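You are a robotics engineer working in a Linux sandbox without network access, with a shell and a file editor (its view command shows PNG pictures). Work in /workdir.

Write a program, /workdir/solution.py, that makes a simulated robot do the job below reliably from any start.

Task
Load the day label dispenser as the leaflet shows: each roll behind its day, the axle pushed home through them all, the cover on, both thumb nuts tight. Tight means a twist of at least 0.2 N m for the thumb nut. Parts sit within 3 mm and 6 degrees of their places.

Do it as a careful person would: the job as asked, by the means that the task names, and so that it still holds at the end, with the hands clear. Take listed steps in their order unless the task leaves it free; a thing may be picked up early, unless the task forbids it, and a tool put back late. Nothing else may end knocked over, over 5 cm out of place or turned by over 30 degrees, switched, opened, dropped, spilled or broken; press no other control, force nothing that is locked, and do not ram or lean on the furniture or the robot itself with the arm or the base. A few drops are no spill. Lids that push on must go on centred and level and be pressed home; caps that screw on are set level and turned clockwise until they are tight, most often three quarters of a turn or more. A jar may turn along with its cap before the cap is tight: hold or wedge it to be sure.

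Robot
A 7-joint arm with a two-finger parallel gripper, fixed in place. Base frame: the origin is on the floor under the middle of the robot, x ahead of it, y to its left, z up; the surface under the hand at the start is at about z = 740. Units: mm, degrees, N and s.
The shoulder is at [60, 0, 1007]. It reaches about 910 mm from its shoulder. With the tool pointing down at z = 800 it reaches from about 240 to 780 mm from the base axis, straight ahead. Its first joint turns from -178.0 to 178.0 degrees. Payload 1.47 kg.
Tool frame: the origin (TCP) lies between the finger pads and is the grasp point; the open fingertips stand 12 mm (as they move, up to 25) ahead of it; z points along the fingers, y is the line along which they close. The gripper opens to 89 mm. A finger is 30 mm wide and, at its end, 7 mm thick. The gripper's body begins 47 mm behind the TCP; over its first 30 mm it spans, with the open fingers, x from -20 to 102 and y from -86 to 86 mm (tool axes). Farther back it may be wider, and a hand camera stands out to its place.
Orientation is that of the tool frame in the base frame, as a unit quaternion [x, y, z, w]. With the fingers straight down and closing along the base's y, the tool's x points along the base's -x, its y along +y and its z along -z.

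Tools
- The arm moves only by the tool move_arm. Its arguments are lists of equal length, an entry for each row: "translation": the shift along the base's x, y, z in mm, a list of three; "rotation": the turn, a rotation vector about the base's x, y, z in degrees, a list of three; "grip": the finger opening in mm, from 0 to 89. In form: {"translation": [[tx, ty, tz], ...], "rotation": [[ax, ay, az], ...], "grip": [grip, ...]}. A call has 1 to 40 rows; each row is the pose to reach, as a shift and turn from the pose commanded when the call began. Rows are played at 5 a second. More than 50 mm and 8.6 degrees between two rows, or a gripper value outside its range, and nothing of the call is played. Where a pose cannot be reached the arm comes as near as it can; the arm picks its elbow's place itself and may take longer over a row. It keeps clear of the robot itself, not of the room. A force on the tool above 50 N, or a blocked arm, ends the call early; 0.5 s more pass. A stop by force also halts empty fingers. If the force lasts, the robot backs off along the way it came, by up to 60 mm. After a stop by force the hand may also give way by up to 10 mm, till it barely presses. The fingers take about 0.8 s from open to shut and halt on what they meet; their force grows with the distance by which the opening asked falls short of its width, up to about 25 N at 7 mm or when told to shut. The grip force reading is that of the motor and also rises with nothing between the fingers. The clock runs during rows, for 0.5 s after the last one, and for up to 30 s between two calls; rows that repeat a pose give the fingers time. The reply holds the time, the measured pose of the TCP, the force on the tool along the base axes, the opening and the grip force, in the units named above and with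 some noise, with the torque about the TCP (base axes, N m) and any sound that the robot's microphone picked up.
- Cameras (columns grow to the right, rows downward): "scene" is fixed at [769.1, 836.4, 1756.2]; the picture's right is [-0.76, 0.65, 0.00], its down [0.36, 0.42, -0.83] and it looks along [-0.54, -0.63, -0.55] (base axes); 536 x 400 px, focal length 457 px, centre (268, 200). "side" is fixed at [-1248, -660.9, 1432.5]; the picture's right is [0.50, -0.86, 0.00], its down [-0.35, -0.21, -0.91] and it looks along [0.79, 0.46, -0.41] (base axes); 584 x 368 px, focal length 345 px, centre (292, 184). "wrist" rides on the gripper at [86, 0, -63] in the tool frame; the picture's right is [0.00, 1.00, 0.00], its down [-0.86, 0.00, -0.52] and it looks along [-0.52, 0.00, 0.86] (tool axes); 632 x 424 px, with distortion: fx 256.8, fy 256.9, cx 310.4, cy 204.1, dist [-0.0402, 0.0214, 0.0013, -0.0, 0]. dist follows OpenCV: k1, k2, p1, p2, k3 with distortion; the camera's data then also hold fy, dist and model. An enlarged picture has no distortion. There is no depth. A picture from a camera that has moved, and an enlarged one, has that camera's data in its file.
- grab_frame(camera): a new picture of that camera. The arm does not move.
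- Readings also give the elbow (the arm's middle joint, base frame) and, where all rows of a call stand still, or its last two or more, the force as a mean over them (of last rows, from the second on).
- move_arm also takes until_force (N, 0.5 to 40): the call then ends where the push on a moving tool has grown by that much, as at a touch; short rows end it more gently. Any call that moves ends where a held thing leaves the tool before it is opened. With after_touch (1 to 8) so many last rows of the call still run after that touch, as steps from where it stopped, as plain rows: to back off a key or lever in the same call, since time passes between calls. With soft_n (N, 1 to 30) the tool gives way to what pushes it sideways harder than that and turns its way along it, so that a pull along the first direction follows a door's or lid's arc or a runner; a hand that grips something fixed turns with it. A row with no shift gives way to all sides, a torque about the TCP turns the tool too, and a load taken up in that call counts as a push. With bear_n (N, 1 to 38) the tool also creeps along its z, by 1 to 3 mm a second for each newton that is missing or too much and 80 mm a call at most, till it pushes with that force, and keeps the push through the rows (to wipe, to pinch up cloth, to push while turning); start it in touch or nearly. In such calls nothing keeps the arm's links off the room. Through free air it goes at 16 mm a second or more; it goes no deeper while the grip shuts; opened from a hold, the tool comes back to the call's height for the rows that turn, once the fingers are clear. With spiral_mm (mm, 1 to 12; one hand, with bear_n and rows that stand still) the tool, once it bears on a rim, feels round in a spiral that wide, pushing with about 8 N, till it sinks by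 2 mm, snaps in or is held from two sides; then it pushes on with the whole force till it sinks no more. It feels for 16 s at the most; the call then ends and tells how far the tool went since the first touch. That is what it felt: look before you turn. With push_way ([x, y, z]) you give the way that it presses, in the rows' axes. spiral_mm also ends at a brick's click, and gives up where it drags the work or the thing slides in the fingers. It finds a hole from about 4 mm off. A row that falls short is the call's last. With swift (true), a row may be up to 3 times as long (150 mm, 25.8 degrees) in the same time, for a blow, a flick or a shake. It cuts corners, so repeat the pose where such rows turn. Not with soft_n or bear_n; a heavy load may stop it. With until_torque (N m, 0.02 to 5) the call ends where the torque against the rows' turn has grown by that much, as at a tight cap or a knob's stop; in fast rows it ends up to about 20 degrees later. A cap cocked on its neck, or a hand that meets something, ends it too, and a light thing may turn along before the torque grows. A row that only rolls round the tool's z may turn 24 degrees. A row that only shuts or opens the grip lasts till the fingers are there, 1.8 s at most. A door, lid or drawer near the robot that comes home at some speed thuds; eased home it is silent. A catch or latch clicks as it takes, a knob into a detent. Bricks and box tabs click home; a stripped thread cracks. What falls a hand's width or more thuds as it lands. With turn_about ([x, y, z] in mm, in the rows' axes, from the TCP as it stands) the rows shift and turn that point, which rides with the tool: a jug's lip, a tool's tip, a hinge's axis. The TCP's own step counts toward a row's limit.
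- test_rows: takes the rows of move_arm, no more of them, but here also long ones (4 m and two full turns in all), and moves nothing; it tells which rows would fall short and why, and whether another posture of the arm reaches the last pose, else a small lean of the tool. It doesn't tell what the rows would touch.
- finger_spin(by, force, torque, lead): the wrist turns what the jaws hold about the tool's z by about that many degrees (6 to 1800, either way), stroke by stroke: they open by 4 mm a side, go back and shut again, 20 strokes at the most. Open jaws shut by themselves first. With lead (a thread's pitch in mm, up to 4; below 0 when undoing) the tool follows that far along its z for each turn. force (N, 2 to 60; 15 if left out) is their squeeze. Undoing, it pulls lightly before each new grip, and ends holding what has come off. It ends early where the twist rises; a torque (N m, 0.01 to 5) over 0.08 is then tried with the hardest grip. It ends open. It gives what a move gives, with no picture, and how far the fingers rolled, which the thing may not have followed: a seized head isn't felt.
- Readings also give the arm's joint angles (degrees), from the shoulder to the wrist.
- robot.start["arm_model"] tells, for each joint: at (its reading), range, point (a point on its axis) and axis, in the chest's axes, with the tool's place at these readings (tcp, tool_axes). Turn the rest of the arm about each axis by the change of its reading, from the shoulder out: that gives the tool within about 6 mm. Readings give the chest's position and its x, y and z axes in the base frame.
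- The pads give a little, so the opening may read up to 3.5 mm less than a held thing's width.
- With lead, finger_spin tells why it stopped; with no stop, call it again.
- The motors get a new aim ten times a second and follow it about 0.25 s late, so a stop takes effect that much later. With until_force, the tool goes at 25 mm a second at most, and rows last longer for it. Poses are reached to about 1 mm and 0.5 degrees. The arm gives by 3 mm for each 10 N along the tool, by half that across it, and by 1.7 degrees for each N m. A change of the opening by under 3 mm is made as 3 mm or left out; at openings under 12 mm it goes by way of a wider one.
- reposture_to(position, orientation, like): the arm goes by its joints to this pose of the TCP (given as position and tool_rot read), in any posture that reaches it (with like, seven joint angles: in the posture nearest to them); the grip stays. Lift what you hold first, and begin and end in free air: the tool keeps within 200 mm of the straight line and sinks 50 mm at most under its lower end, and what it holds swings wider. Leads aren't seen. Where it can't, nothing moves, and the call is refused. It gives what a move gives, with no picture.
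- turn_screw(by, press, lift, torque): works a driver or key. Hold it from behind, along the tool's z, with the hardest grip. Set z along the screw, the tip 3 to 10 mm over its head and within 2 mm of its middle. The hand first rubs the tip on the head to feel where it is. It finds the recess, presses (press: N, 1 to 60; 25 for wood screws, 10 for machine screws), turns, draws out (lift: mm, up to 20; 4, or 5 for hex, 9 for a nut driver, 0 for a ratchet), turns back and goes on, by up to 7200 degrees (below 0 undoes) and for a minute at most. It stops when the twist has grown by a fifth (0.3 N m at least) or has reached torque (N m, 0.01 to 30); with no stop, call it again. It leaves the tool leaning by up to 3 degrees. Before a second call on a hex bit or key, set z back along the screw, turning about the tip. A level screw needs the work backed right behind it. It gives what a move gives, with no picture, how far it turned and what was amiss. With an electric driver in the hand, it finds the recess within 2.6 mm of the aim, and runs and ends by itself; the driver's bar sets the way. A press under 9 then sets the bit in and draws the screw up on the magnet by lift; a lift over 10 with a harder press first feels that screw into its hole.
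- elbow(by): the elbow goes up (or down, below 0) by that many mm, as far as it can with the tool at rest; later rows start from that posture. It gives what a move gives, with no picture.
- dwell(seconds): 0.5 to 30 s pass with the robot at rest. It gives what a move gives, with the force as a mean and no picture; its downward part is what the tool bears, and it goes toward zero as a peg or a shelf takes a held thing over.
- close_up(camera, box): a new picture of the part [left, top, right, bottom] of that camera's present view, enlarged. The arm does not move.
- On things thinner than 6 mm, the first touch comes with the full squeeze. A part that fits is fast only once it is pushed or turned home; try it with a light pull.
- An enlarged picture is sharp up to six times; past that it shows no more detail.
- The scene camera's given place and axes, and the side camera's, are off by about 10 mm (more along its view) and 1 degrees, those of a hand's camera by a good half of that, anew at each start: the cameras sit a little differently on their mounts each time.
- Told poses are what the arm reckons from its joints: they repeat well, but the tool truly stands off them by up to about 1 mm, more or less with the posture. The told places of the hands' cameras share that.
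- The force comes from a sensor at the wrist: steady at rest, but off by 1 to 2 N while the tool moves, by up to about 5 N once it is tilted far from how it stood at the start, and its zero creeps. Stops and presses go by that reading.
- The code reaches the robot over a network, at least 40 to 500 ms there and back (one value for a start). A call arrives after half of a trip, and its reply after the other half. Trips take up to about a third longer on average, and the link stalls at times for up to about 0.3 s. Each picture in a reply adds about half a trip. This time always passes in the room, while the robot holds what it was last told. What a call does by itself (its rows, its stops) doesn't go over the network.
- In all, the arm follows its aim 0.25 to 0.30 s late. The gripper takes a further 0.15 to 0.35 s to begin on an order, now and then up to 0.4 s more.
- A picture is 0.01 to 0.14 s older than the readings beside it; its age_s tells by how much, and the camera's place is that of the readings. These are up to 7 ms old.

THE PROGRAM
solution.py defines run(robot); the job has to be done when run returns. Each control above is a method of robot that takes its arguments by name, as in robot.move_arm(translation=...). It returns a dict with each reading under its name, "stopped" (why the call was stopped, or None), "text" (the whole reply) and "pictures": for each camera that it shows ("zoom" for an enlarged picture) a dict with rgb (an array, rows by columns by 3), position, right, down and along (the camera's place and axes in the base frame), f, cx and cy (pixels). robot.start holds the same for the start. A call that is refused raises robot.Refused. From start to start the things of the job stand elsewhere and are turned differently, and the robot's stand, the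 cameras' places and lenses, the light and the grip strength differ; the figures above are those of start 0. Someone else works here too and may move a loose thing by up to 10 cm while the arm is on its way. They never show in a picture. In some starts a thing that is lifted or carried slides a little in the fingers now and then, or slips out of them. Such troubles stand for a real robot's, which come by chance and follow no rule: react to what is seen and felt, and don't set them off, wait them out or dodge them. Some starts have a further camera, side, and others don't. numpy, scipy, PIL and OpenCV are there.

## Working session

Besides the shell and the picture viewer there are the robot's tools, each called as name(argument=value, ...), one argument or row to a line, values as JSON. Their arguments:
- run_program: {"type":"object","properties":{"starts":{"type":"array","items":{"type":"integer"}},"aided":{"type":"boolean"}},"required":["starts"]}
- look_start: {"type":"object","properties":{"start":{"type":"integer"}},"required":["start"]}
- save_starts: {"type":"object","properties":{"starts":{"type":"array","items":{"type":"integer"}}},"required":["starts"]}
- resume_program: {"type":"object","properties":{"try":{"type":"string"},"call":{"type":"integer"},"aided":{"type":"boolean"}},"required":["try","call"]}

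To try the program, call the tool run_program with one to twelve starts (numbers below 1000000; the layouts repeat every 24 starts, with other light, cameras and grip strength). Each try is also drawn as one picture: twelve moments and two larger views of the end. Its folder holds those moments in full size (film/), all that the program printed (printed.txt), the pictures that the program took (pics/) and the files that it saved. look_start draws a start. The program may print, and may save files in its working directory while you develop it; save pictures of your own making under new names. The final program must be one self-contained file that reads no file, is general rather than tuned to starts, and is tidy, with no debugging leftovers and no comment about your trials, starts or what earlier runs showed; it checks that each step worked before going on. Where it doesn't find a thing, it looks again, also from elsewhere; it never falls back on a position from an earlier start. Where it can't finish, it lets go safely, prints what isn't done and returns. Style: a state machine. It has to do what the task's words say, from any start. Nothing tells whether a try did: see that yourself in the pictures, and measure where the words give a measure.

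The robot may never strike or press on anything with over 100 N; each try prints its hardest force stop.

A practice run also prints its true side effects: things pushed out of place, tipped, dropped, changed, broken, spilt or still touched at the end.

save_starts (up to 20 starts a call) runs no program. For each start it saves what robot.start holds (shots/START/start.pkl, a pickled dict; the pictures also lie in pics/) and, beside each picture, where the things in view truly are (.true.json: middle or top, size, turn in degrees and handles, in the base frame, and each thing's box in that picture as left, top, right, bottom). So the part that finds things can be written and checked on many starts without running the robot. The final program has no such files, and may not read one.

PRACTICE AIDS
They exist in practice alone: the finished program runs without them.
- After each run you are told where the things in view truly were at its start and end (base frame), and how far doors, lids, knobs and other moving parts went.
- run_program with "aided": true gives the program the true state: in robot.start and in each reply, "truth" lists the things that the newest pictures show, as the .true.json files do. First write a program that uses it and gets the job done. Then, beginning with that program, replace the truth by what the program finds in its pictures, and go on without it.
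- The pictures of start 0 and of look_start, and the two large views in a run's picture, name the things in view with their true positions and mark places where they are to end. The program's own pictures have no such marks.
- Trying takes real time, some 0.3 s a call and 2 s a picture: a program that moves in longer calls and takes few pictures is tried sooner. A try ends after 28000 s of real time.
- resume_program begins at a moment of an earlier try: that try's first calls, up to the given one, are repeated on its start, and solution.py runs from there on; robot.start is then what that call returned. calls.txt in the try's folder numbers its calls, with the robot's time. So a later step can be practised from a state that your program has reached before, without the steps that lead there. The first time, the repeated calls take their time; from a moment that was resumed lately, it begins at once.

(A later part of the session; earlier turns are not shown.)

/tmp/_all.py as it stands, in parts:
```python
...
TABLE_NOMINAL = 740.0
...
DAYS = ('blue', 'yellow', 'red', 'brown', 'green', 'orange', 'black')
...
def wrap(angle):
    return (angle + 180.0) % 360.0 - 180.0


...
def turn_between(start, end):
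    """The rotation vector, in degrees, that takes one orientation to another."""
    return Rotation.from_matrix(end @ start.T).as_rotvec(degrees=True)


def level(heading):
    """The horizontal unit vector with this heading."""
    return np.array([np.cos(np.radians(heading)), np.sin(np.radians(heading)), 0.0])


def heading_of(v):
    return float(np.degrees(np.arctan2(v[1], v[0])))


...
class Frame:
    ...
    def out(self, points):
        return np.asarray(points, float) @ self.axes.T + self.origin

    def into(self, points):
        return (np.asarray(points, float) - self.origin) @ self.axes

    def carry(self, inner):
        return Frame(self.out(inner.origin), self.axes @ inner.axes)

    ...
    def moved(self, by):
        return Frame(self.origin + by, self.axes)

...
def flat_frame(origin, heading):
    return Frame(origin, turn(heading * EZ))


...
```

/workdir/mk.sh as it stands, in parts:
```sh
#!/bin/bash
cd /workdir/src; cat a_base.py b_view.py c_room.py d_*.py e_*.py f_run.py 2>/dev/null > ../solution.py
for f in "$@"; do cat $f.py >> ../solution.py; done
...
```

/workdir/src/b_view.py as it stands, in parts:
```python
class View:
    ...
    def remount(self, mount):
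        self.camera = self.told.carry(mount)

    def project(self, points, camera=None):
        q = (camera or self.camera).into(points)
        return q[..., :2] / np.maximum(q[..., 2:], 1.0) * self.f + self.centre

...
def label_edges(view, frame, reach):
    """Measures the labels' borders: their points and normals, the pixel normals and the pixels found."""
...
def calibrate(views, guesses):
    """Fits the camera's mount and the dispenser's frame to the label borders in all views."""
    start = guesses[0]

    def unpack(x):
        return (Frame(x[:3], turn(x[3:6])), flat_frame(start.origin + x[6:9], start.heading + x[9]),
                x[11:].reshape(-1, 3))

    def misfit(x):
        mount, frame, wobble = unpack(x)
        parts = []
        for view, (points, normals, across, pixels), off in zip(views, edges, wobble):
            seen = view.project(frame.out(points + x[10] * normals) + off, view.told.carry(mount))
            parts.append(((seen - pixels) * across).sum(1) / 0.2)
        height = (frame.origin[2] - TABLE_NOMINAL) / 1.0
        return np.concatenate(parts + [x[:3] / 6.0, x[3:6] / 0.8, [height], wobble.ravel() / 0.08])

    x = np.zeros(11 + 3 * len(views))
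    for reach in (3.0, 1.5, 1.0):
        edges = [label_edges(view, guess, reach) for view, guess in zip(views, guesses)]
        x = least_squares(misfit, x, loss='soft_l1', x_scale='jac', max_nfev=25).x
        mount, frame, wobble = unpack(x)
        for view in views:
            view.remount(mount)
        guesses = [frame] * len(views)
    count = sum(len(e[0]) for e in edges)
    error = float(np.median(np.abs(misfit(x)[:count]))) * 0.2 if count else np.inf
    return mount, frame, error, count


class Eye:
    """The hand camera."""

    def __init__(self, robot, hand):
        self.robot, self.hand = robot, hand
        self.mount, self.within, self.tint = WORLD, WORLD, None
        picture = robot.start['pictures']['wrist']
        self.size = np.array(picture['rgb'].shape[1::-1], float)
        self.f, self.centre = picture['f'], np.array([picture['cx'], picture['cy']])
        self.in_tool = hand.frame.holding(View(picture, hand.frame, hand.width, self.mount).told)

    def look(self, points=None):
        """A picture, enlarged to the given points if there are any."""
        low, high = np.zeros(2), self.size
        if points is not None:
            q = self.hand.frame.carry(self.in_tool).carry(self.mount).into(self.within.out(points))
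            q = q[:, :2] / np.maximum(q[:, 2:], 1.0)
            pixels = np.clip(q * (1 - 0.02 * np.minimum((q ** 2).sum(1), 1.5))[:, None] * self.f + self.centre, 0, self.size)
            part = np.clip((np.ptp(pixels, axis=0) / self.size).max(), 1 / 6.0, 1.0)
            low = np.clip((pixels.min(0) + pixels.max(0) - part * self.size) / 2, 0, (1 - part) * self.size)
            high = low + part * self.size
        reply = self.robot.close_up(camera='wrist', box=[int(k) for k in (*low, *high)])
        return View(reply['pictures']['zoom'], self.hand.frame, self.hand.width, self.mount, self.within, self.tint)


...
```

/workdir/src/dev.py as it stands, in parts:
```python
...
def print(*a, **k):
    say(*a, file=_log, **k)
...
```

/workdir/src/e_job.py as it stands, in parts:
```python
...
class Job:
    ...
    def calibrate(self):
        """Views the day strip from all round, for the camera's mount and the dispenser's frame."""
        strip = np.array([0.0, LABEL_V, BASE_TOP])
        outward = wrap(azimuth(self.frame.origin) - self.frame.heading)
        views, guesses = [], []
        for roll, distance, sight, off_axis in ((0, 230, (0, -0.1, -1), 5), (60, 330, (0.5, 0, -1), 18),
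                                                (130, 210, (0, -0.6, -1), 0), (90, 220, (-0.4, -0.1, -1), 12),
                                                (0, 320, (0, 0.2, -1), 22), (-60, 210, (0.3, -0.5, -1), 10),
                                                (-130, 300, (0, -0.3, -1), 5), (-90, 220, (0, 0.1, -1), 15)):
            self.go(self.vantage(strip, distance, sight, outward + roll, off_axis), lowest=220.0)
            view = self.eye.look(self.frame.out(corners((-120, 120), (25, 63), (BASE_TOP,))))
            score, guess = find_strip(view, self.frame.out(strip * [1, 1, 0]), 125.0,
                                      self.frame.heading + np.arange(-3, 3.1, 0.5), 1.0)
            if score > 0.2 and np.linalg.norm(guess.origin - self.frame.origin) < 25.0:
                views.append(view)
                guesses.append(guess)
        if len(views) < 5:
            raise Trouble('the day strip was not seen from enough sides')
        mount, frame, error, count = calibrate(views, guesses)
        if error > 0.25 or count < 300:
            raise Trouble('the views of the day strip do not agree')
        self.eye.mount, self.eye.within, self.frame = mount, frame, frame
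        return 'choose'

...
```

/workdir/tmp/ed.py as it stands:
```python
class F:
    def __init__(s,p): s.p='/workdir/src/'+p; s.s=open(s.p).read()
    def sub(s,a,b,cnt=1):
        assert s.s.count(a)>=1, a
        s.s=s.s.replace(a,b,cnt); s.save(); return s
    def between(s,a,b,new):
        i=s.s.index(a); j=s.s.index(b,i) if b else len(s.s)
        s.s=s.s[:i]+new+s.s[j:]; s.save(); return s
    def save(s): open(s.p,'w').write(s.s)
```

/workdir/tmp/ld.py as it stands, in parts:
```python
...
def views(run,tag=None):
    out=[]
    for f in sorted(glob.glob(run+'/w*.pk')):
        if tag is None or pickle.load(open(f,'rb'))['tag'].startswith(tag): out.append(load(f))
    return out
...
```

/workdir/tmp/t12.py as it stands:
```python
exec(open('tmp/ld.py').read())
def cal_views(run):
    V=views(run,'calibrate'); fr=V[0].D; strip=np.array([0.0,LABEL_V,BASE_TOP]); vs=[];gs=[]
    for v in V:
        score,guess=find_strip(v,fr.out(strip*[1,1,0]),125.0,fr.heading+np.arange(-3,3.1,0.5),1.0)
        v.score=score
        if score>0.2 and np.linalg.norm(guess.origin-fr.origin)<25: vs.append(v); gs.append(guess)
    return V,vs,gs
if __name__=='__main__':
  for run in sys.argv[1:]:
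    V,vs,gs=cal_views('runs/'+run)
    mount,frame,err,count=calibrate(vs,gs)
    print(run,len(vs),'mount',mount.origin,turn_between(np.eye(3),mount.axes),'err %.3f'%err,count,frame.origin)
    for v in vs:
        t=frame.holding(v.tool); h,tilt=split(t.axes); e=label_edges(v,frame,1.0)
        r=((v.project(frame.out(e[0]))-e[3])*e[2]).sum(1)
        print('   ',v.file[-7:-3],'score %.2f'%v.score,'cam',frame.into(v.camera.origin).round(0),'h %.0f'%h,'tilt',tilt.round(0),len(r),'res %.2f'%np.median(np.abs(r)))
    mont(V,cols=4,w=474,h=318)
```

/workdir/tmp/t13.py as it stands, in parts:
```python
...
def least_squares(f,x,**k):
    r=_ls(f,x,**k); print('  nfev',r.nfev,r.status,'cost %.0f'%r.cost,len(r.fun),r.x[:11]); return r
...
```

```bash
cd /workdir && python3 - <<'EOF'
exec(open('/workdir/tmp/ed.py').read())
b=F('b_view.py')
b.between("    def misfit(x):","class Eye:",'''    def misfit(x):
        mount, frame, wobble = unpack(x)
        parts = []
        for view, (points, normals, across, pixels), off in zip(views, edges, wobble):
            seen = view.project(frame.out(points + x[10] * normals) + off, view.told.carry(mount))
            parts.append(((seen - pixels) * across).sum(1))
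        return np.concatenate(parts)

    def beliefs(x):
        return np.concatenate([x[:3] / 5.0, x[3:6] / 0.6, [start.origin[2] + x[8] - TABLE_NOMINAL], x[11:] / shake])

    x = np.zeros(11 + 3 * len(views))
    for reach, shake in ((3.0, 2.0), (2.0, 1.0), (1.2, 0.3), (1.0, 0.2)):
        edges = [label_edges(view, guess, reach) for view, guess in zip(views, guesses)]
        root = 1.0
        for _ in range(4):
            x = least_squares(lambda x: np.append(root * misfit(x) / 0.2, beliefs(x)), x, x_scale='jac', max_nfev=6).x
            root = 1.0 / np.hypot(1.0, misfit(x) / (0.2 * reach))
        mount, frame, wobble = unpack(x)
        for view in views:
            view.remount(mount)
        guesses = [frame.moved(off) for off in wobble]
    gaps = np.abs(misfit(x))
    return mount, frame, float(np.sum(gaps < 0.3)) / (20 * len(DAYS) * len(views)), float(np.abs(wobble).max())


''')
b.sub('"""Fits the camera\'s mount and the dispenser\'s frame to the label borders in all views."""','''"""Fits the camera's mount and the dispenser's frame to the label borders in all views.

    Also gives the share of the borders found, and how far any one view had to be shifted.
    """''')
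j=F('e_job.py')
j.sub("""        mount, frame, error, count = calibrate(views, guesses)
        if error > 0.25 or count < 300:""","""        mount, frame, share, shift = calibrate(views, guesses)
        if share < 0.55 or shift > 2.0:""")
EOF
cat > tmp/t14.py <<'EOF'
__name__='x'
exec(open('tmp/t12.py').read())
def truth_frame(th):
    red = np.array(th['red label roll']['centre']); br = np.array(th['brown label roll']['centre'])
    h = round(heading_of(br - red) / 45) * 45
    o = red + 374 * level(h) - 35 * level(h + 90); o[2] = 740
    return flat_frame(o, h)
for run in sorted(sum([glob.glob('runs/%s_*'%r) for r in sys.argv[1:]],[])):
    V,vs,gs=cal_views(run); th={}
    for v in views(run,'locate')+V:
        for t in v.truth or []: th.setdefault(t['name'],t)
    t0=time.process_time(); mount,frame,share,shift=calibrate(vs,gs); T=truth_frame(th)
    print(run[5:],len(vs),'mount',mount.origin.round(1),turn_between(np.eye(3),mount.axes),'share %.2f shift %.2f'%(share,shift),'err',T.into(frame.origin).round(1),'%.2f'%wrap(frame.heading-T.heading),'%.1fs'%(time.process_time()-t0))
EOF
python3 tmp/t14.py 025 033 035
```

```text
025_start26 8 mount [ 2.3 -2.4 -2. ] [ 0.04 -0.11 -0.26] share 0.99 shift 0.32 err [ 0.4  0.  -0.1] -0.13 1.9s
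025_start27 8 mount [-5.2 -1.   7.9] [0.12 0.23 0.2 ] share 0.99 shift 0.52 err [0.3 1.1 0.5] 0.03 1.8s
025_start28 8 mount [4.  4.2 7.1] [-0.03  0.56 -0.64] share 0.96 shift 0.38 err [-0.9  1.7  1.4] 0.17 1.9s
025_start29 8 mount [-2.2  2.6  8.3] [-0.26 -0.26  0.12] share 0.92 shift 0.99 err [-0.1 -0.2  0.8] -0.03 2.1s
025_start32 8 mount [ 3.9  1.1 12.6] [-0.19  0.16  0.29] share 0.95 shift 0.24 err [ 1.2 -0.6  0.3] 0.20 2.0s
025_start37 8 mount [ 2.  -5.1 -7.3] [-0.11  0.05  0.  ] share 0.84 shift 0.43 err [0.1 1.4 0.6] 0.06 2.2s
025_start38 8 mount [-3.2  2.8 -0.6] [ 0.35  0.39 -0.41] share 0.98 shift 0.19 err [ 1.2  1.5 -0. ] 0.15 1.9s
025_start44 8 mount [-5.5  4.4 14.4] [-0.56 -0.59  0.18] share 0.96 shift 0.23 err [ 0.6  0.8 -0.1] -0.05 2.0s
033_start0 8 mount [-0.  -1.2  8.3] [-0.07 -0.01 -0.21] share 0.99 shift 0.23 err [ 0.2 -1.1 -1. ] 0.03 2.0s
033_start19 7 mount [-3.  -0.6 10. ] [ 0.15 -0.09  0.08] share 0.54 shift 0.86 err [0.3 0.9 0.2] -0.05 1.7s
033_start2 8 mount [ 4.4 -3.2 -6.3] [0.15 0.08 0.58] share 0.95 shift 1.60 err [-0.1 -0.7 -0.8] 0.17 2.1s
033_start6 8 mount [-1.2  3.5 -3.3] [-0.06 -0.31  0.19] share 0.98 shift 0.26 err [0.6 0.2 0.1] -0.08 1.8s
035_start13 8 mount [-3.   1.2  6.2] [-0.4  -0.66 -0.46] share 0.97 shift 0.24 err [0.9 0.5 0.2] -0.12 2.3s
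035_start14 8 mount [-4.7 -6.  -6.8] [ 0.59  0.18 -0.18] share 0.91 shift 0.20 err [ 0.2 -0.8 -0.3] -0.03 2.2s
035_start19 6 mount [-3.1 -1.6 16.1] [ 0.21 -0.16  0.15] share 0.77 shift 0.27 err [ 0.3  0.8 -0.3] -0.12 1.4s
035_start20 8 mount [3.3 1.1 4.7] [-0.29 -0.58  0.66] share 0.97 shift 0.42 err [-0.2  2.6 -0.3] -0.00 2.1s
035_start4 8 mount [ 1.   0.4 11.2] [ 0.33  0.17 -0.2 ] share 0.97 shift 0.21 err [-0.7  0.2  0.3] 0.12 2.0s
035_start8 8 mount [-2.4 -3.1 -3.3] [-0.09 -0.03  0.04] share 0.99 shift 0.21 err [0.7 0.5 0.1] 0.09 2.0s
```

```bash
cd /workdir && ls && wc -l src/*.py && cat mk.sh && cat src/a_base.py
```

```text
__pycache__
body.py
lg.sh
lib0.py
mk.sh
pics
runs
shots
solution.py
src
src_bak1
start0
tl.sh
tmp
   299 src/a_base.py
   237 src/b_view.py
    66 src/c_room.py
   241 src/d_parts.py
   124 src/d_spot.py
   121 src/dev.py
   105 src/e_grips.py
   619 src/e_job.py
     9 src/f_run.py
     6 src/h.py
    25 src/m.py
    21 src/x1.py
    59 src/x2.py
    40 src/x3.py
    19 src/x4.py
    45 src/x5.py
     8 src/x6.py
    34 src/x7.py
    18 src/x8.py
    32 src/x9.py
  2128 total
#!/bin/bash
cd /workdir/src; cat a_base.py b_view.py c_room.py d_*.py e_*.py f_run.py 2>/dev/null > ../solution.py
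for f in "$@"; do cat $f.py >> ../solution.py; done
python3 -m py_compile ../solution.py
python3 /workdir/tmp/names.py
"""Loads the day label dispenser: seven rolls, the axle, the cover and two thumb nuts.

The day strip on the dispenser gives the dispenser's frame and calibrates the
hand camera.  That frame has its origin on the table under the middle of the
axle, u along the axle toward MON, v toward the day strip and z up.  A state
machine then looks for each part, fits it, and checks it before going on.
Units: mm, degrees, N.
"""
import cv2
import numpy as np
from scipy.ndimage import gaussian_filter1d, grey_dilation
from scipy.optimize import least_squares
from scipy.spatial.transform import Rotation

# The arm and its hand.
SHOULDER = np.array([60.0, 0.0, 1007.0])
ARM_SPAN = 641.0            # shoulder to wrist centre, with the elbow still a little bent
WRIST_BACK, WRIST_SIDE = 247.0, 76.0
LENS = np.array([86.0, 0.0, -63.0])
LENS_ALONG = np.array([-0.517, 0.0, 0.856])
TABLE_NOMINAL = 740.0
OPEN = 89.0

# The dispenser, in its own frame.
DAYS = ('blue', 'yellow', 'red', 'brown', 'green', 'orange', 'black')
BAY_U = 93.0 - 31.0 * np.arange(7)
BASE_TOP = 20.0
LABEL_V, LABEL_Z, LABEL_HALF = 43.8, 20.4, (13.5, 9.7)
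WALL_IN, WALL_OUT, WALL_HALF, WALL_TOP = 110.0, 123.5, 30.0, 77.5
BORE_Z = 46.0
STUD_U, STUD_TOP = 117.0, 95.5
TRAY_TOP = 4.0

# The loose parts.
ROLL_R, ROLL_HALF, CORE_R = 26.0, 12.5, 12.5
AXLE_HALF, ROD_R, KNOB_R, KNOB_LENGTH = 131.0, 5.0, 11.0, 20.0
AXLE_DIP = 0.023             # the slope of the axle as it lies on its knob and its tip
COVER_HALF = np.array([130.0, 28.0, 3.0])
NUT_R, NUT_HALF = 13.5, 8.0

EX, EY, EZ = np.eye(3)


def unit(v):
    return v / np.linalg.norm(v, axis=-1, keepdims=True)


def wrap(angle):
    return (angle + 180.0) % 360.0 - 180.0


def turn(vector):
    """The matrix of a rotation vector in degrees."""
    return Rotation.from_rotvec(vector, degrees=True).as_matrix()


def turn_between(start, end):
    """The rotation vector, in degrees, that takes one orientation to another."""
    return Rotation.from_matrix(end @ start.T).as_rotvec(degrees=True)


def level(heading):
    """The horizontal unit vector with this heading."""
    return np.array([np.cos(np.radians(heading)), np.sin(np.radians(heading)), 0.0])


def heading_of(v):
    return float(np.degrees(np.arctan2(v[1], v[0])))


def attitude(heading, lean=0.0, side=0.0):
    """A tool orientation: fingers down with the camera toward `heading`, then the
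    fingers swung toward that heading by `lean` and to the left of it by `side`."""
    x = level(heading)
    y = np.cross(-EZ, x)
    return turn(lean * y) @ turn(side * x) @ np.column_stack([x, y, -EZ])


def split(R):
    """An orientation as the heading of the upright tool and the tilt that follows."""
    axis = np.cross(-EZ, R[:, 2])
    size = np.linalg.norm(axis)
    tilt = axis / max(size, 1e-9) * np.degrees(np.arctan2(size, -R[2, 2]))
    return heading_of((turn(-tilt) @ R)[:, 0]), tilt


def azimuth(p):
    return heading_of(p - SHOULDER)


def from_shoulder(p, R):
    """The way from the shoulder to the TCP in tool axes; poses may be stacked."""
    return np.moveaxis(np.einsum('...i,...ij->...j', p - SHOULDER, R), -1, 0)


def stretch(p, R):
    """How far the wrist centre is from the shoulder at this tool pose."""
    x, y, z = from_shoulder(p, R)
    return np.hypot(z - WRIST_BACK, np.hypot(x, y) - WRIST_SIDE)


def wrist_roll(p, R):
    """Roughly the last joint's angle: zero with the camera facing away from the shoulder."""
    x, y, _ = from_shoulder(p, R)
    return np.degrees(np.arctan2(y, x))


def in_reach(p, R, margin=0.0):
    x, y, _ = from_shoulder(p, R)
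    span = stretch(p, R)
    return (span > 190.0) & (span < ARM_SPAN - margin) & (np.abs(wrist_roll(p, R)) < 155.0) & (np.hypot(x, y) > 150.0)


def lean_into_reach(p, R):
    """The orientation, tipped away from the shoulder as far as the reach demands."""
    axis = np.cross(level(azimuth(p)), EZ)
    for angle in np.arange(0.0, 70.0, 1.0):
        tipped = turn(angle * axis) @ R
        if stretch(p, tipped) <= ARM_SPAN:
            return tipped
    return R


def tip_ahead(opening):
    """How far the fingertips stand ahead of the TCP: they swing on 55 mm links."""
    return float(np.sqrt(55.0 ** 2 - (opening / 2.0 - 9.0) ** 2) - 29.9)


class Frame:
    """A rigid placement: `out` takes its coordinates to the parent's, `into` back."""

    def __init__(self, origin, axes):
        self.origin, self.axes = np.asarray(origin, float), np.asarray(axes, float)

    def out(self, points):
        return np.asarray(points, float) @ self.axes.T + self.origin

    def into(self, points):
        return (np.asarray(points, float) - self.origin) @ self.axes

    def carry(self, inner):
        return Frame(self.out(inner.origin), self.axes @ inner.axes)

    def holding(self, other):
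        return Frame(self.into(other.origin), self.axes.T @ other.axes)

    def inverse(self):
        return Frame(self.into(np.zeros(3)), self.axes.T)

    def moved(self, by):
        return Frame(self.origin + by, self.axes)

    def backed(self, distance):
        return self.moved(-distance * self.axes[:, 2])

    def spun(self, vector):
        """Turned about its own origin, by a rotation vector in its own axes."""
        return Frame(self.origin, self.axes @ turn(vector))

    @property
    def heading(self):
        return heading_of(self.axes[:, 0])


WORLD = Frame(np.zeros(3), np.eye(3))


def flat_frame(origin, heading):
    return Frame(origin, turn(heading * EZ))


def axis_frame(origin, axis):
    """The frame with this first axis whose second axis is level."""
    x = unit(np.asarray(axis, float))
    y = unit(np.cross(EZ, x)) if abs(x[2]) < 0.999 else unit(EY - x * x[1])
    return Frame(origin, np.column_stack([x, y, np.cross(x, y)]))


class Trouble(Exception):
    """A step did not work out; the state machine decides what follows."""


class Hand:
    """The arm and gripper, driven by absolute poses."""

    def __init__(self, robot):
        self.robot = robot
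        self.grip = OPEN
        self.note(robot.start)
        self.aim_p, self.aim_R = self.p, self.R

    def note(self, reply):
        self.reply = reply
        self.p = np.array(reply['position'], float)
        self.R = Rotation.from_quat(reply['tool_rot']).as_matrix()
        self.width = float(reply['grip_width'])
        self.force = np.array(reply.get('mean force', reply['force']), float)
        self.moment = np.array(reply['moment'], float)

    def resync(self, reply):
        """Takes over a reply after which the arm's aim is no longer the last row."""
        self.note(reply)
        self.aim_p, self.aim_R = self.p, self.R

    @property
    def frame(self):
        return Frame(self.p, self.R)

    @property
    def squeezing(self):
        return self.width > self.grip + 2.5

    def play(self, poses, grip=None, **options):
        """Runs through the poses; tells whether it got to the last without a stop."""
        if grip is not None:
            self.grip = float(np.clip(grip, 0.0, OPEN))
        for first in range(0, len(poses), 40):
            part = poses[first:first + 40]
            reply = self.robot.move_arm(
                translation=[(p - self.aim_p).tolist() for p, _ in part],
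                rotation=[turn_between(self.aim_R, R).tolist() for _, R in part],
                grip=[self.grip] * len(part), **options)
            if reply['stopped'] or 'out of reach' in reply['text']:
                start_p, start_R = self.aim_p, self.aim_R
                way, spin = part[-1][0] - start_p, turn_between(start_R, part[-1][1])
                self.resync(reply)
                if "row's line" in (reply['stopped'] or '') and way @ way > 0.01:
                    share = (self.p - start_p) @ way / (way @ way)
                    self.aim_p, self.aim_R = start_p + share * way, turn(share * spin) @ start_R
                return False
            self.note(reply)
            self.aim_p, self.aim_R = part[-1]
        return True

    def line(self, p=None, R=None, step=30.0, rest=0, **options):
        """Goes straight to a pose, by `step` mm a row, and stays for `rest` rows."""
        p = self.aim_p if p is None else np.asarray(p, float)
        R = self.aim_R if R is None else R
        shift, spin = p - self.aim_p, turn_between(self.aim_R, R)
        n = int(np.ceil(max(np.linalg.norm(shift) / step, np.linalg.norm(spin) / min(7.0, step), 1)))
        parts = [(i + 1) / n for i in range(n)] + [1.0] * rest
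        return self.play([(self.aim_p + k * shift, turn(k * spin) @ self.aim_R) for k in parts], **options)

    def shift(self, by, **options):
        return self.line(self.aim_p + by, **options)

    def swing(self, start, end, step):
        """Poses from one to another around the shoulder, never rolling the wrist over its end."""
        (p0, R0), (p1, R1) = start, end
        (h0, tilt0), (h1, tilt1) = split(R0), split(R1)
        a0, da = azimuth(p0), wrap(azimuth(p1) - azimuth(p0))
        roll0, roll1 = wrap(h0 - a0), wrap(h1 - a0 - da)
        r0, r1 = (np.linalg.norm((p - SHOULDER)[:2]) for p in (p0, p1))
        length = np.linalg.norm([r1 - r0, np.radians(da) * max(r0, r1), p1[2] - p0[2]])
        angle = abs(roll1 - roll0 + da) + np.linalg.norm(tilt1 - tilt0)
        n = int(np.ceil(max(length / step, angle / 6.0, 1)))
        poses = []
        for k in np.arange(1, n) / n:
            p = SHOULDER + (r0 + k * (r1 - r0)) * level(a0 + k * da)
            p[2] = p0[2] + k * (p1[2] - p0[2])
            R = turn(tilt0 + k * (tilt1 - tilt0)) @ attitude(a0 + k * da + roll0 + k * (roll1 - roll0))
            poses.append((p, lean_into_reach(p, R)))
        return poses + [(p1, R1)]

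    def route(self, p, R, height, step=40.0):
        """The way to a pose, no lower than `height` while it goes across: its rise, crossing and descent."""
        ends = [(self.aim_p, self.aim_R), (np.asarray(p, float), R)]
        above = [np.array([q[0], q[1], max(q[2], height)]) for q, _ in ends]
        stops = [ends[0]] + [(q, lean_into_reach(q, Q)) for q, (_, Q) in zip(above, ends)] + [ends[1]]
        legs = []
        for start, end in zip(stops, stops[1:]):
            poses = [start]
            for q, Q in self.swing(start, end, step):
                q0, Q0 = poses[-1]
                spin = turn_between(Q0, Q)
                n = int(np.ceil(max(np.linalg.norm(spin) / 8.0, np.linalg.norm(q - q0) / 48.0, 1)))
                poses += [(q0 + (q - q0) * k / n, turn(spin * k / n) @ Q0) for k in range(1, n + 1)]
            legs.append(poses[1:])
        return legs

    def travel(self, legs, grip=None):
        if not self.play(sum(legs, []) + legs[-1][-1:] * 2, grip=grip):
            raise Trouble('the arm was stopped on its way: %s' % (self.reply['stopped'] or 'out of reach'))
        self.trim()

    def trim(self):
        """In free air: takes out what has crept in between the aim and the reading."""
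        p, R = self.aim_p, self.aim_R
        if np.abs(self.p - p).max() > 1.2 or np.linalg.norm(turn_between(self.R, R)) > 0.45:
            self.aim_p, self.aim_R = self.p, self.R
            self.line(p, R, rest=1)

        self.line(grip=opening, rest=3)

    def feel(self):
        """The steady force on the tool."""
        self.line(rest=2)
        return self.force
```

```bash
cd /workdir && cat src/b_view.py
```

```text
class View:
    """An enlarged picture of the hand camera, with the camera's corrected place."""

    def __init__(self, picture, tool, opening, mount, within=WORLD, tint=None):
        self.rgb = picture['rgb']
        self.f = float(picture['f'])
        self.centre = np.array([picture['cx'], picture['cy']], float) - 0.5
        left, _, right = np.linalg.svd(np.column_stack([picture[k] for k in ('right', 'down', 'along')]))
        self.told = within.holding(Frame(picture['position'], left @ right))
        self.tool, self.opening = within.holding(tool), opening
        self.remount(mount)
        self.free = self.clear_of_fingers(1.2 if mount.origin.any() else 7.0)
        smooth = cv2.GaussianBlur(self.rgb.astype(np.float32), (0, 0), 0.8)
        self.white = white_of(smooth, self.free) if tint is None else tint
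        self.colour = (smooth / self.white).astype(np.float32)
        self.hue, self.sat, self.val = cv2.split(cv2.cvtColor(self.colour, cv2.COLOR_RGB2HSV))

    def remount(self, mount):
        self.camera = self.told.carry(mount)

    def project(self, points, camera=None):
        q = (camera or self.camera).into(points)
        return q[..., :2] / np.maximum(q[..., 2:], 1.0) * self.f + self.centre

    def rays(self, pixels):
        q = (np.asarray(pixels, float) - self.centre) / self.f
        return unit(np.concatenate([q, np.ones_like(q[..., :1])], -1) @ self.camera.axes.T)

    def on_level(self, pixels, z):
        """Where the pixels' rays meet the level plane at height z."""
        rays = self.rays(pixels)
        return self.camera.origin + rays * (z - self.camera.origin[2]) / np.minimum(rays[..., 2:], -1e-3)

    def scale_at(self, point):
        """Pixels to the millimetre at a point."""
        return self.f / max(self.camera.into(point)[2], 1.0)

    def outline(self, points):
        """The mask of the convex outline of a set of points."""
        mask = np.zeros(self.rgb.shape[:2], np.uint8)
        pixels = np.clip(self.project(points), -4000, 4000)
        cv2.fillConvexPoly(mask, cv2.convexHull(np.round(pixels * 4).astype(np.int32)), 1, shift=2)
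        return mask.astype(bool)

    def clear_of_fingers(self, margin):
        tip, inner = tip_ahead(self.opening), self.opening / 2.0
        blocks = [((-20, 20), (-52, 52), (-75, -47))]
        for s in (-1, 1):
            blocks.append(((-15, 15), (s * inner, s * (inner + 7)), (tip - 42, tip)))
            blocks.append(((-8, 8), (s * inner, s * (inner + 13)), (tip - 42, tip - 8)))
            blocks.append(((-15, 15), (s * min(inner - 2, 14), s * (inner + 42)), (tip - 80, tip - 56)))
            blocks.append(((-15, 15), (s * (inner - 3), s * (inner + 24)), (tip - 58, tip - 38)))
        free = np.ones(self.rgb.shape[:2], bool)
        for spans in blocks:
            free &= ~self.outline(self.tool.out(corners(*[(min(a) - margin, max(a) + margin) for a in spans])))
        return free

    def sample(self, image, pixels):
        """The image at the pixels (rows by columns by 2); NaN where it does not show the scene."""
        pixels = np.clip(pixels, -10, 5000).astype(np.float32)
        x, y = pixels[..., 0], pixels[..., 1]
        values = cv2.remap(image.astype(np.float32), x, y, cv2.INTER_LINEAR)
        seen = cv2.remap(self.free.astype(np.float32), x, y, cv2.INTER_LINEAR) > 0.99
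        values[~seen] = np.nan
        return values

    def hued(self, middle, width):
        return bell(wrap(self.hue - middle), 0.0, width)

    def plan(self, image, frame, us, vs, z):
        """The image as laid flat on the plane z of a frame; rows follow vs, columns us."""
        u, v = np.meshgrid(us, vs)
        return self.sample(image, self.project(frame.out(np.dstack([u, v, np.full_like(u, z)]))))


def corners(xs, ys, zs):
    return np.array([(x, y, z) for x in xs for y in ys for z in zs], float)


def bell(x, middle, width):
    return np.exp(-0.5 * ((x - middle) / width) ** 2)


def ramp(x, low, high):
    return np.clip((x - low) / (high - low), 0.0, 1.0)


def white_of(rgb, free):
    """The colour of a picture's bright neutral surfaces, which is mostly the table's."""
    top, low = rgb.max(2), rgb.min(2)
    plain = free & (top - low < 0.22 * top) & (top < 253)
    if plain.sum() < 500:
        return np.full(3, 230.0)
    plain &= top >= np.percentile(top[plain], 60)
    return np.median(rgb[plain], axis=0)


HUES = {'blue': (220, 16), 'yellow': (55, 10), 'red': (358, 9), 'green': (135, 18), 'orange': (27, 9)}


def label_maps(view):
    """How much each pixel looks like each of the brightly coloured day labels."""
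    return {name: view.hued(*hue) * ramp(view.sat, 0.1, 0.3) for name, hue in HUES.items()}


def find_strip(view, centre, half, headings, res):
    """Searches around `centre` for the row of day labels: (score, the dispenser's frame)."""
    ground = flat_frame(centre, 0.0)
    steps = np.arange(-half, half + res / 2, res)
    size = max(3, int(14 / res) | 1)
    maps = {}
    for name, image in label_maps(view).items():
        flat = np.nan_to_num(view.plan(image, ground, steps, steps, BASE_TOP))
        maps[name] = np.log(cv2.blur(flat, (size, size)) + 0.03)
    best = (-np.inf, None)
    for heading in headings:
        total = 0.0
        for name, image in maps.items():
            dx, dy, _ = BAY_U[DAYS.index(name)] * level(heading) / res
            total = total + cv2.warpAffine(image, np.array([[1, 0, -dx], [0, 1, -dy]]), image.shape[::-1],
                                           borderValue=np.log(0.03))
        total = cv2.GaussianBlur(total, (0, 0), 2.5 / res)
        row, col = np.unravel_index(total.argmax(), total.shape)
        if total[row, col] > best[0]:
            origin = ground.out([steps[col], steps[row], 0.0]) - LABEL_V * level(heading + 90)
            best = (total[row, col], flat_frame(origin, heading))
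    return float(np.exp(best[0] / len(maps))), best[1]


def steps_along(profiles, offsets, span):
    """For each row of profiles, where it rises most steeply and by how much."""
    slope = np.nan_to_num(profiles[:, 2 * span:] - profiles[:, :-2 * span], nan=-1e3)
    peak = np.clip(slope.argmax(1), 1, slope.shape[1] - 2)
    rows = np.arange(len(slope))
    before, at, after = (slope[rows, peak + k] for k in (-1, 0, 1))
    fine = np.clip(0.5 * (after - before) / np.maximum(2 * at - before - after, 1e-6), -1, 1)
    inside = (at >= before) & (at >= after) & (np.minimum(before, after) > -1e3)
    return offsets[peak + span] + fine * (offsets[1] - offsets[0]), np.where(inside, at, 0.0)


def label_edges(view, frame, reach):
    """Measures the labels' borders: their points and normals, the pixel normals and the pixels found."""
    points, normals = [], []
    for u in BAY_U:
        for s in (-1, 1):
            for k in np.linspace(-0.75, 0.75, 5):
                points += [(u + s * LABEL_HALF[0], LABEL_V + k * LABEL_HALF[1], LABEL_Z),
                           (u + k * LABEL_HALF[0], LABEL_V + s * LABEL_HALF[1], LABEL_Z)]
                normals += [s * EX, s * EY]
    points, normals = np.array(points), np.array(normals)
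    offsets = np.arange(-reach - 0.6, reach + 0.65, 0.1)
    darkest = cv2.GaussianBlur(view.rgb.min(2).astype(np.float32), (0, 0), 0.7)
    profiles = view.sample(darkest, view.project(frame.out(points[:, None] + offsets[:, None] * normals[:, None])))
    found, strength = steps_along(profiles, offsets, 5)
    good = (strength > 18) & np.isfinite(profiles).all(1) & ~behind_walls(frame.into(view.camera.origin), points)
    hits = points + found[:, None] * normals
    pixels = view.project(frame.out(hits))
    tangent = unit(view.project(frame.out(hits + np.cross(EZ, normals))) - pixels)
    across = tangent[:, ::-1] * [1, -1] / view.scale_at(frame.out([0, LABEL_V, BASE_TOP]))
    return points[good], normals[good], across[good], pixels[good]


def behind_walls(eye, points, margin=4.0):
    """Which of the points (dispenser frame) an end wall hides from the eye."""
    k = np.linspace(0.03, 0.6, 40)[:, None, None]
    u, v, z = np.abs(points + k * (eye - points)).transpose(2, 0, 1)
    return ((u > WALL_IN - margin) & (u < WALL_OUT + margin) & (v < WALL_HALF + margin)
            & (z < WALL_TOP + margin)).any(0)


def calibrate(views, guesses):
    """Fits the camera's mount and the dispenser's frame to the label borders in all views.

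    Also gives the share of the borders found, and how far any one view had to be shifted.
    """
    start = guesses[0]

    def unpack(x):
        return (Frame(x[:3], turn(x[3:6])), flat_frame(start.origin + x[6:9], start.heading + x[9]),
                x[11:].reshape(-1, 3))

    def misfit(x):
        mount, frame, wobble = unpack(x)
        parts = []
        for view, (points, normals, across, pixels), off in zip(views, edges, wobble):
            seen = view.project(frame.out(points + x[10] * normals) + off, view.told.carry(mount))
            parts.append(((seen - pixels) * across).sum(1))
        return np.concatenate(parts)

    def beliefs(x):
        return np.concatenate([x[:3] / 5.0, x[3:6] / 0.6, [start.origin[2] + x[8] - TABLE_NOMINAL], x[11:] / shake])

    x = np.zeros(11 + 3 * len(views))
    for reach, shake in ((3.0, 2.0), (2.0, 1.0), (1.2, 0.3), (1.0, 0.2)):
        edges = [label_edges(view, guess, reach) for view, guess in zip(views, guesses)]
        root = 1.0
        for _ in range(4):
            x = least_squares(lambda x: np.append(root * misfit(x) / 0.2, beliefs(x)), x, x_scale='jac', max_nfev=6).x
            root = 1.0 / np.hypot(1.0, misfit(x) / (0.2 * reach))
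        mount, frame, wobble = unpack(x)
        for view in views:
            view.remount(mount)
        guesses = [frame.moved(off) for off in wobble]
    gaps = np.abs(misfit(x))
    return mount, frame, float(np.sum(gaps < 0.3)) / (20 * len(DAYS) * len(views)), float(np.abs(wobble).max())


class Eye:
    """The hand camera."""

    def __init__(self, robot, hand):
        self.robot, self.hand = robot, hand
        self.mount, self.within, self.tint = WORLD, WORLD, None
        picture = robot.start['pictures']['wrist']
        self.size = np.array(picture['rgb'].shape[1::-1], float)
        self.f, self.centre = picture['f'], np.array([picture['cx'], picture['cy']])
        self.in_tool = hand.frame.holding(View(picture, hand.frame, hand.width, self.mount).told)

    def look(self, points=None):
        """A picture, enlarged to the given points if there are any."""
        low, high = np.zeros(2), self.size
        if points is not None:
            q = self.hand.frame.carry(self.in_tool).carry(self.mount).into(self.within.out(points))
            q = q[:, :2] / np.maximum(q[:, 2:], 1.0)
            pixels = np.clip(q * (1 - 0.02 * np.minimum((q ** 2).sum(1), 1.5))[:, None] * self.f + self.centre, 0, self.size)
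            part = np.clip((np.ptp(pixels, axis=0) / self.size).max(), 1 / 6.0, 1.0)
            low = np.clip((pixels.min(0) + pixels.max(0) - part * self.size) / 2, 0, (1 - part) * self.size)
            high = low + part * self.size
        reply = self.robot.close_up(camera='wrist', box=[int(k) for k in (*low, *high)])
        return View(reply['pictures']['zoom'], self.hand.frame, self.hand.width, self.mount, self.within, self.tint)


def viewpoint(target, distance, R, off_axis=0.0):
    """The TCP that shows the target at this distance, `off_axis` degrees clear of the picture's middle."""
    return target - R @ (LENS + distance * turn(off_axis * EY) @ LENS_ALONG)
```

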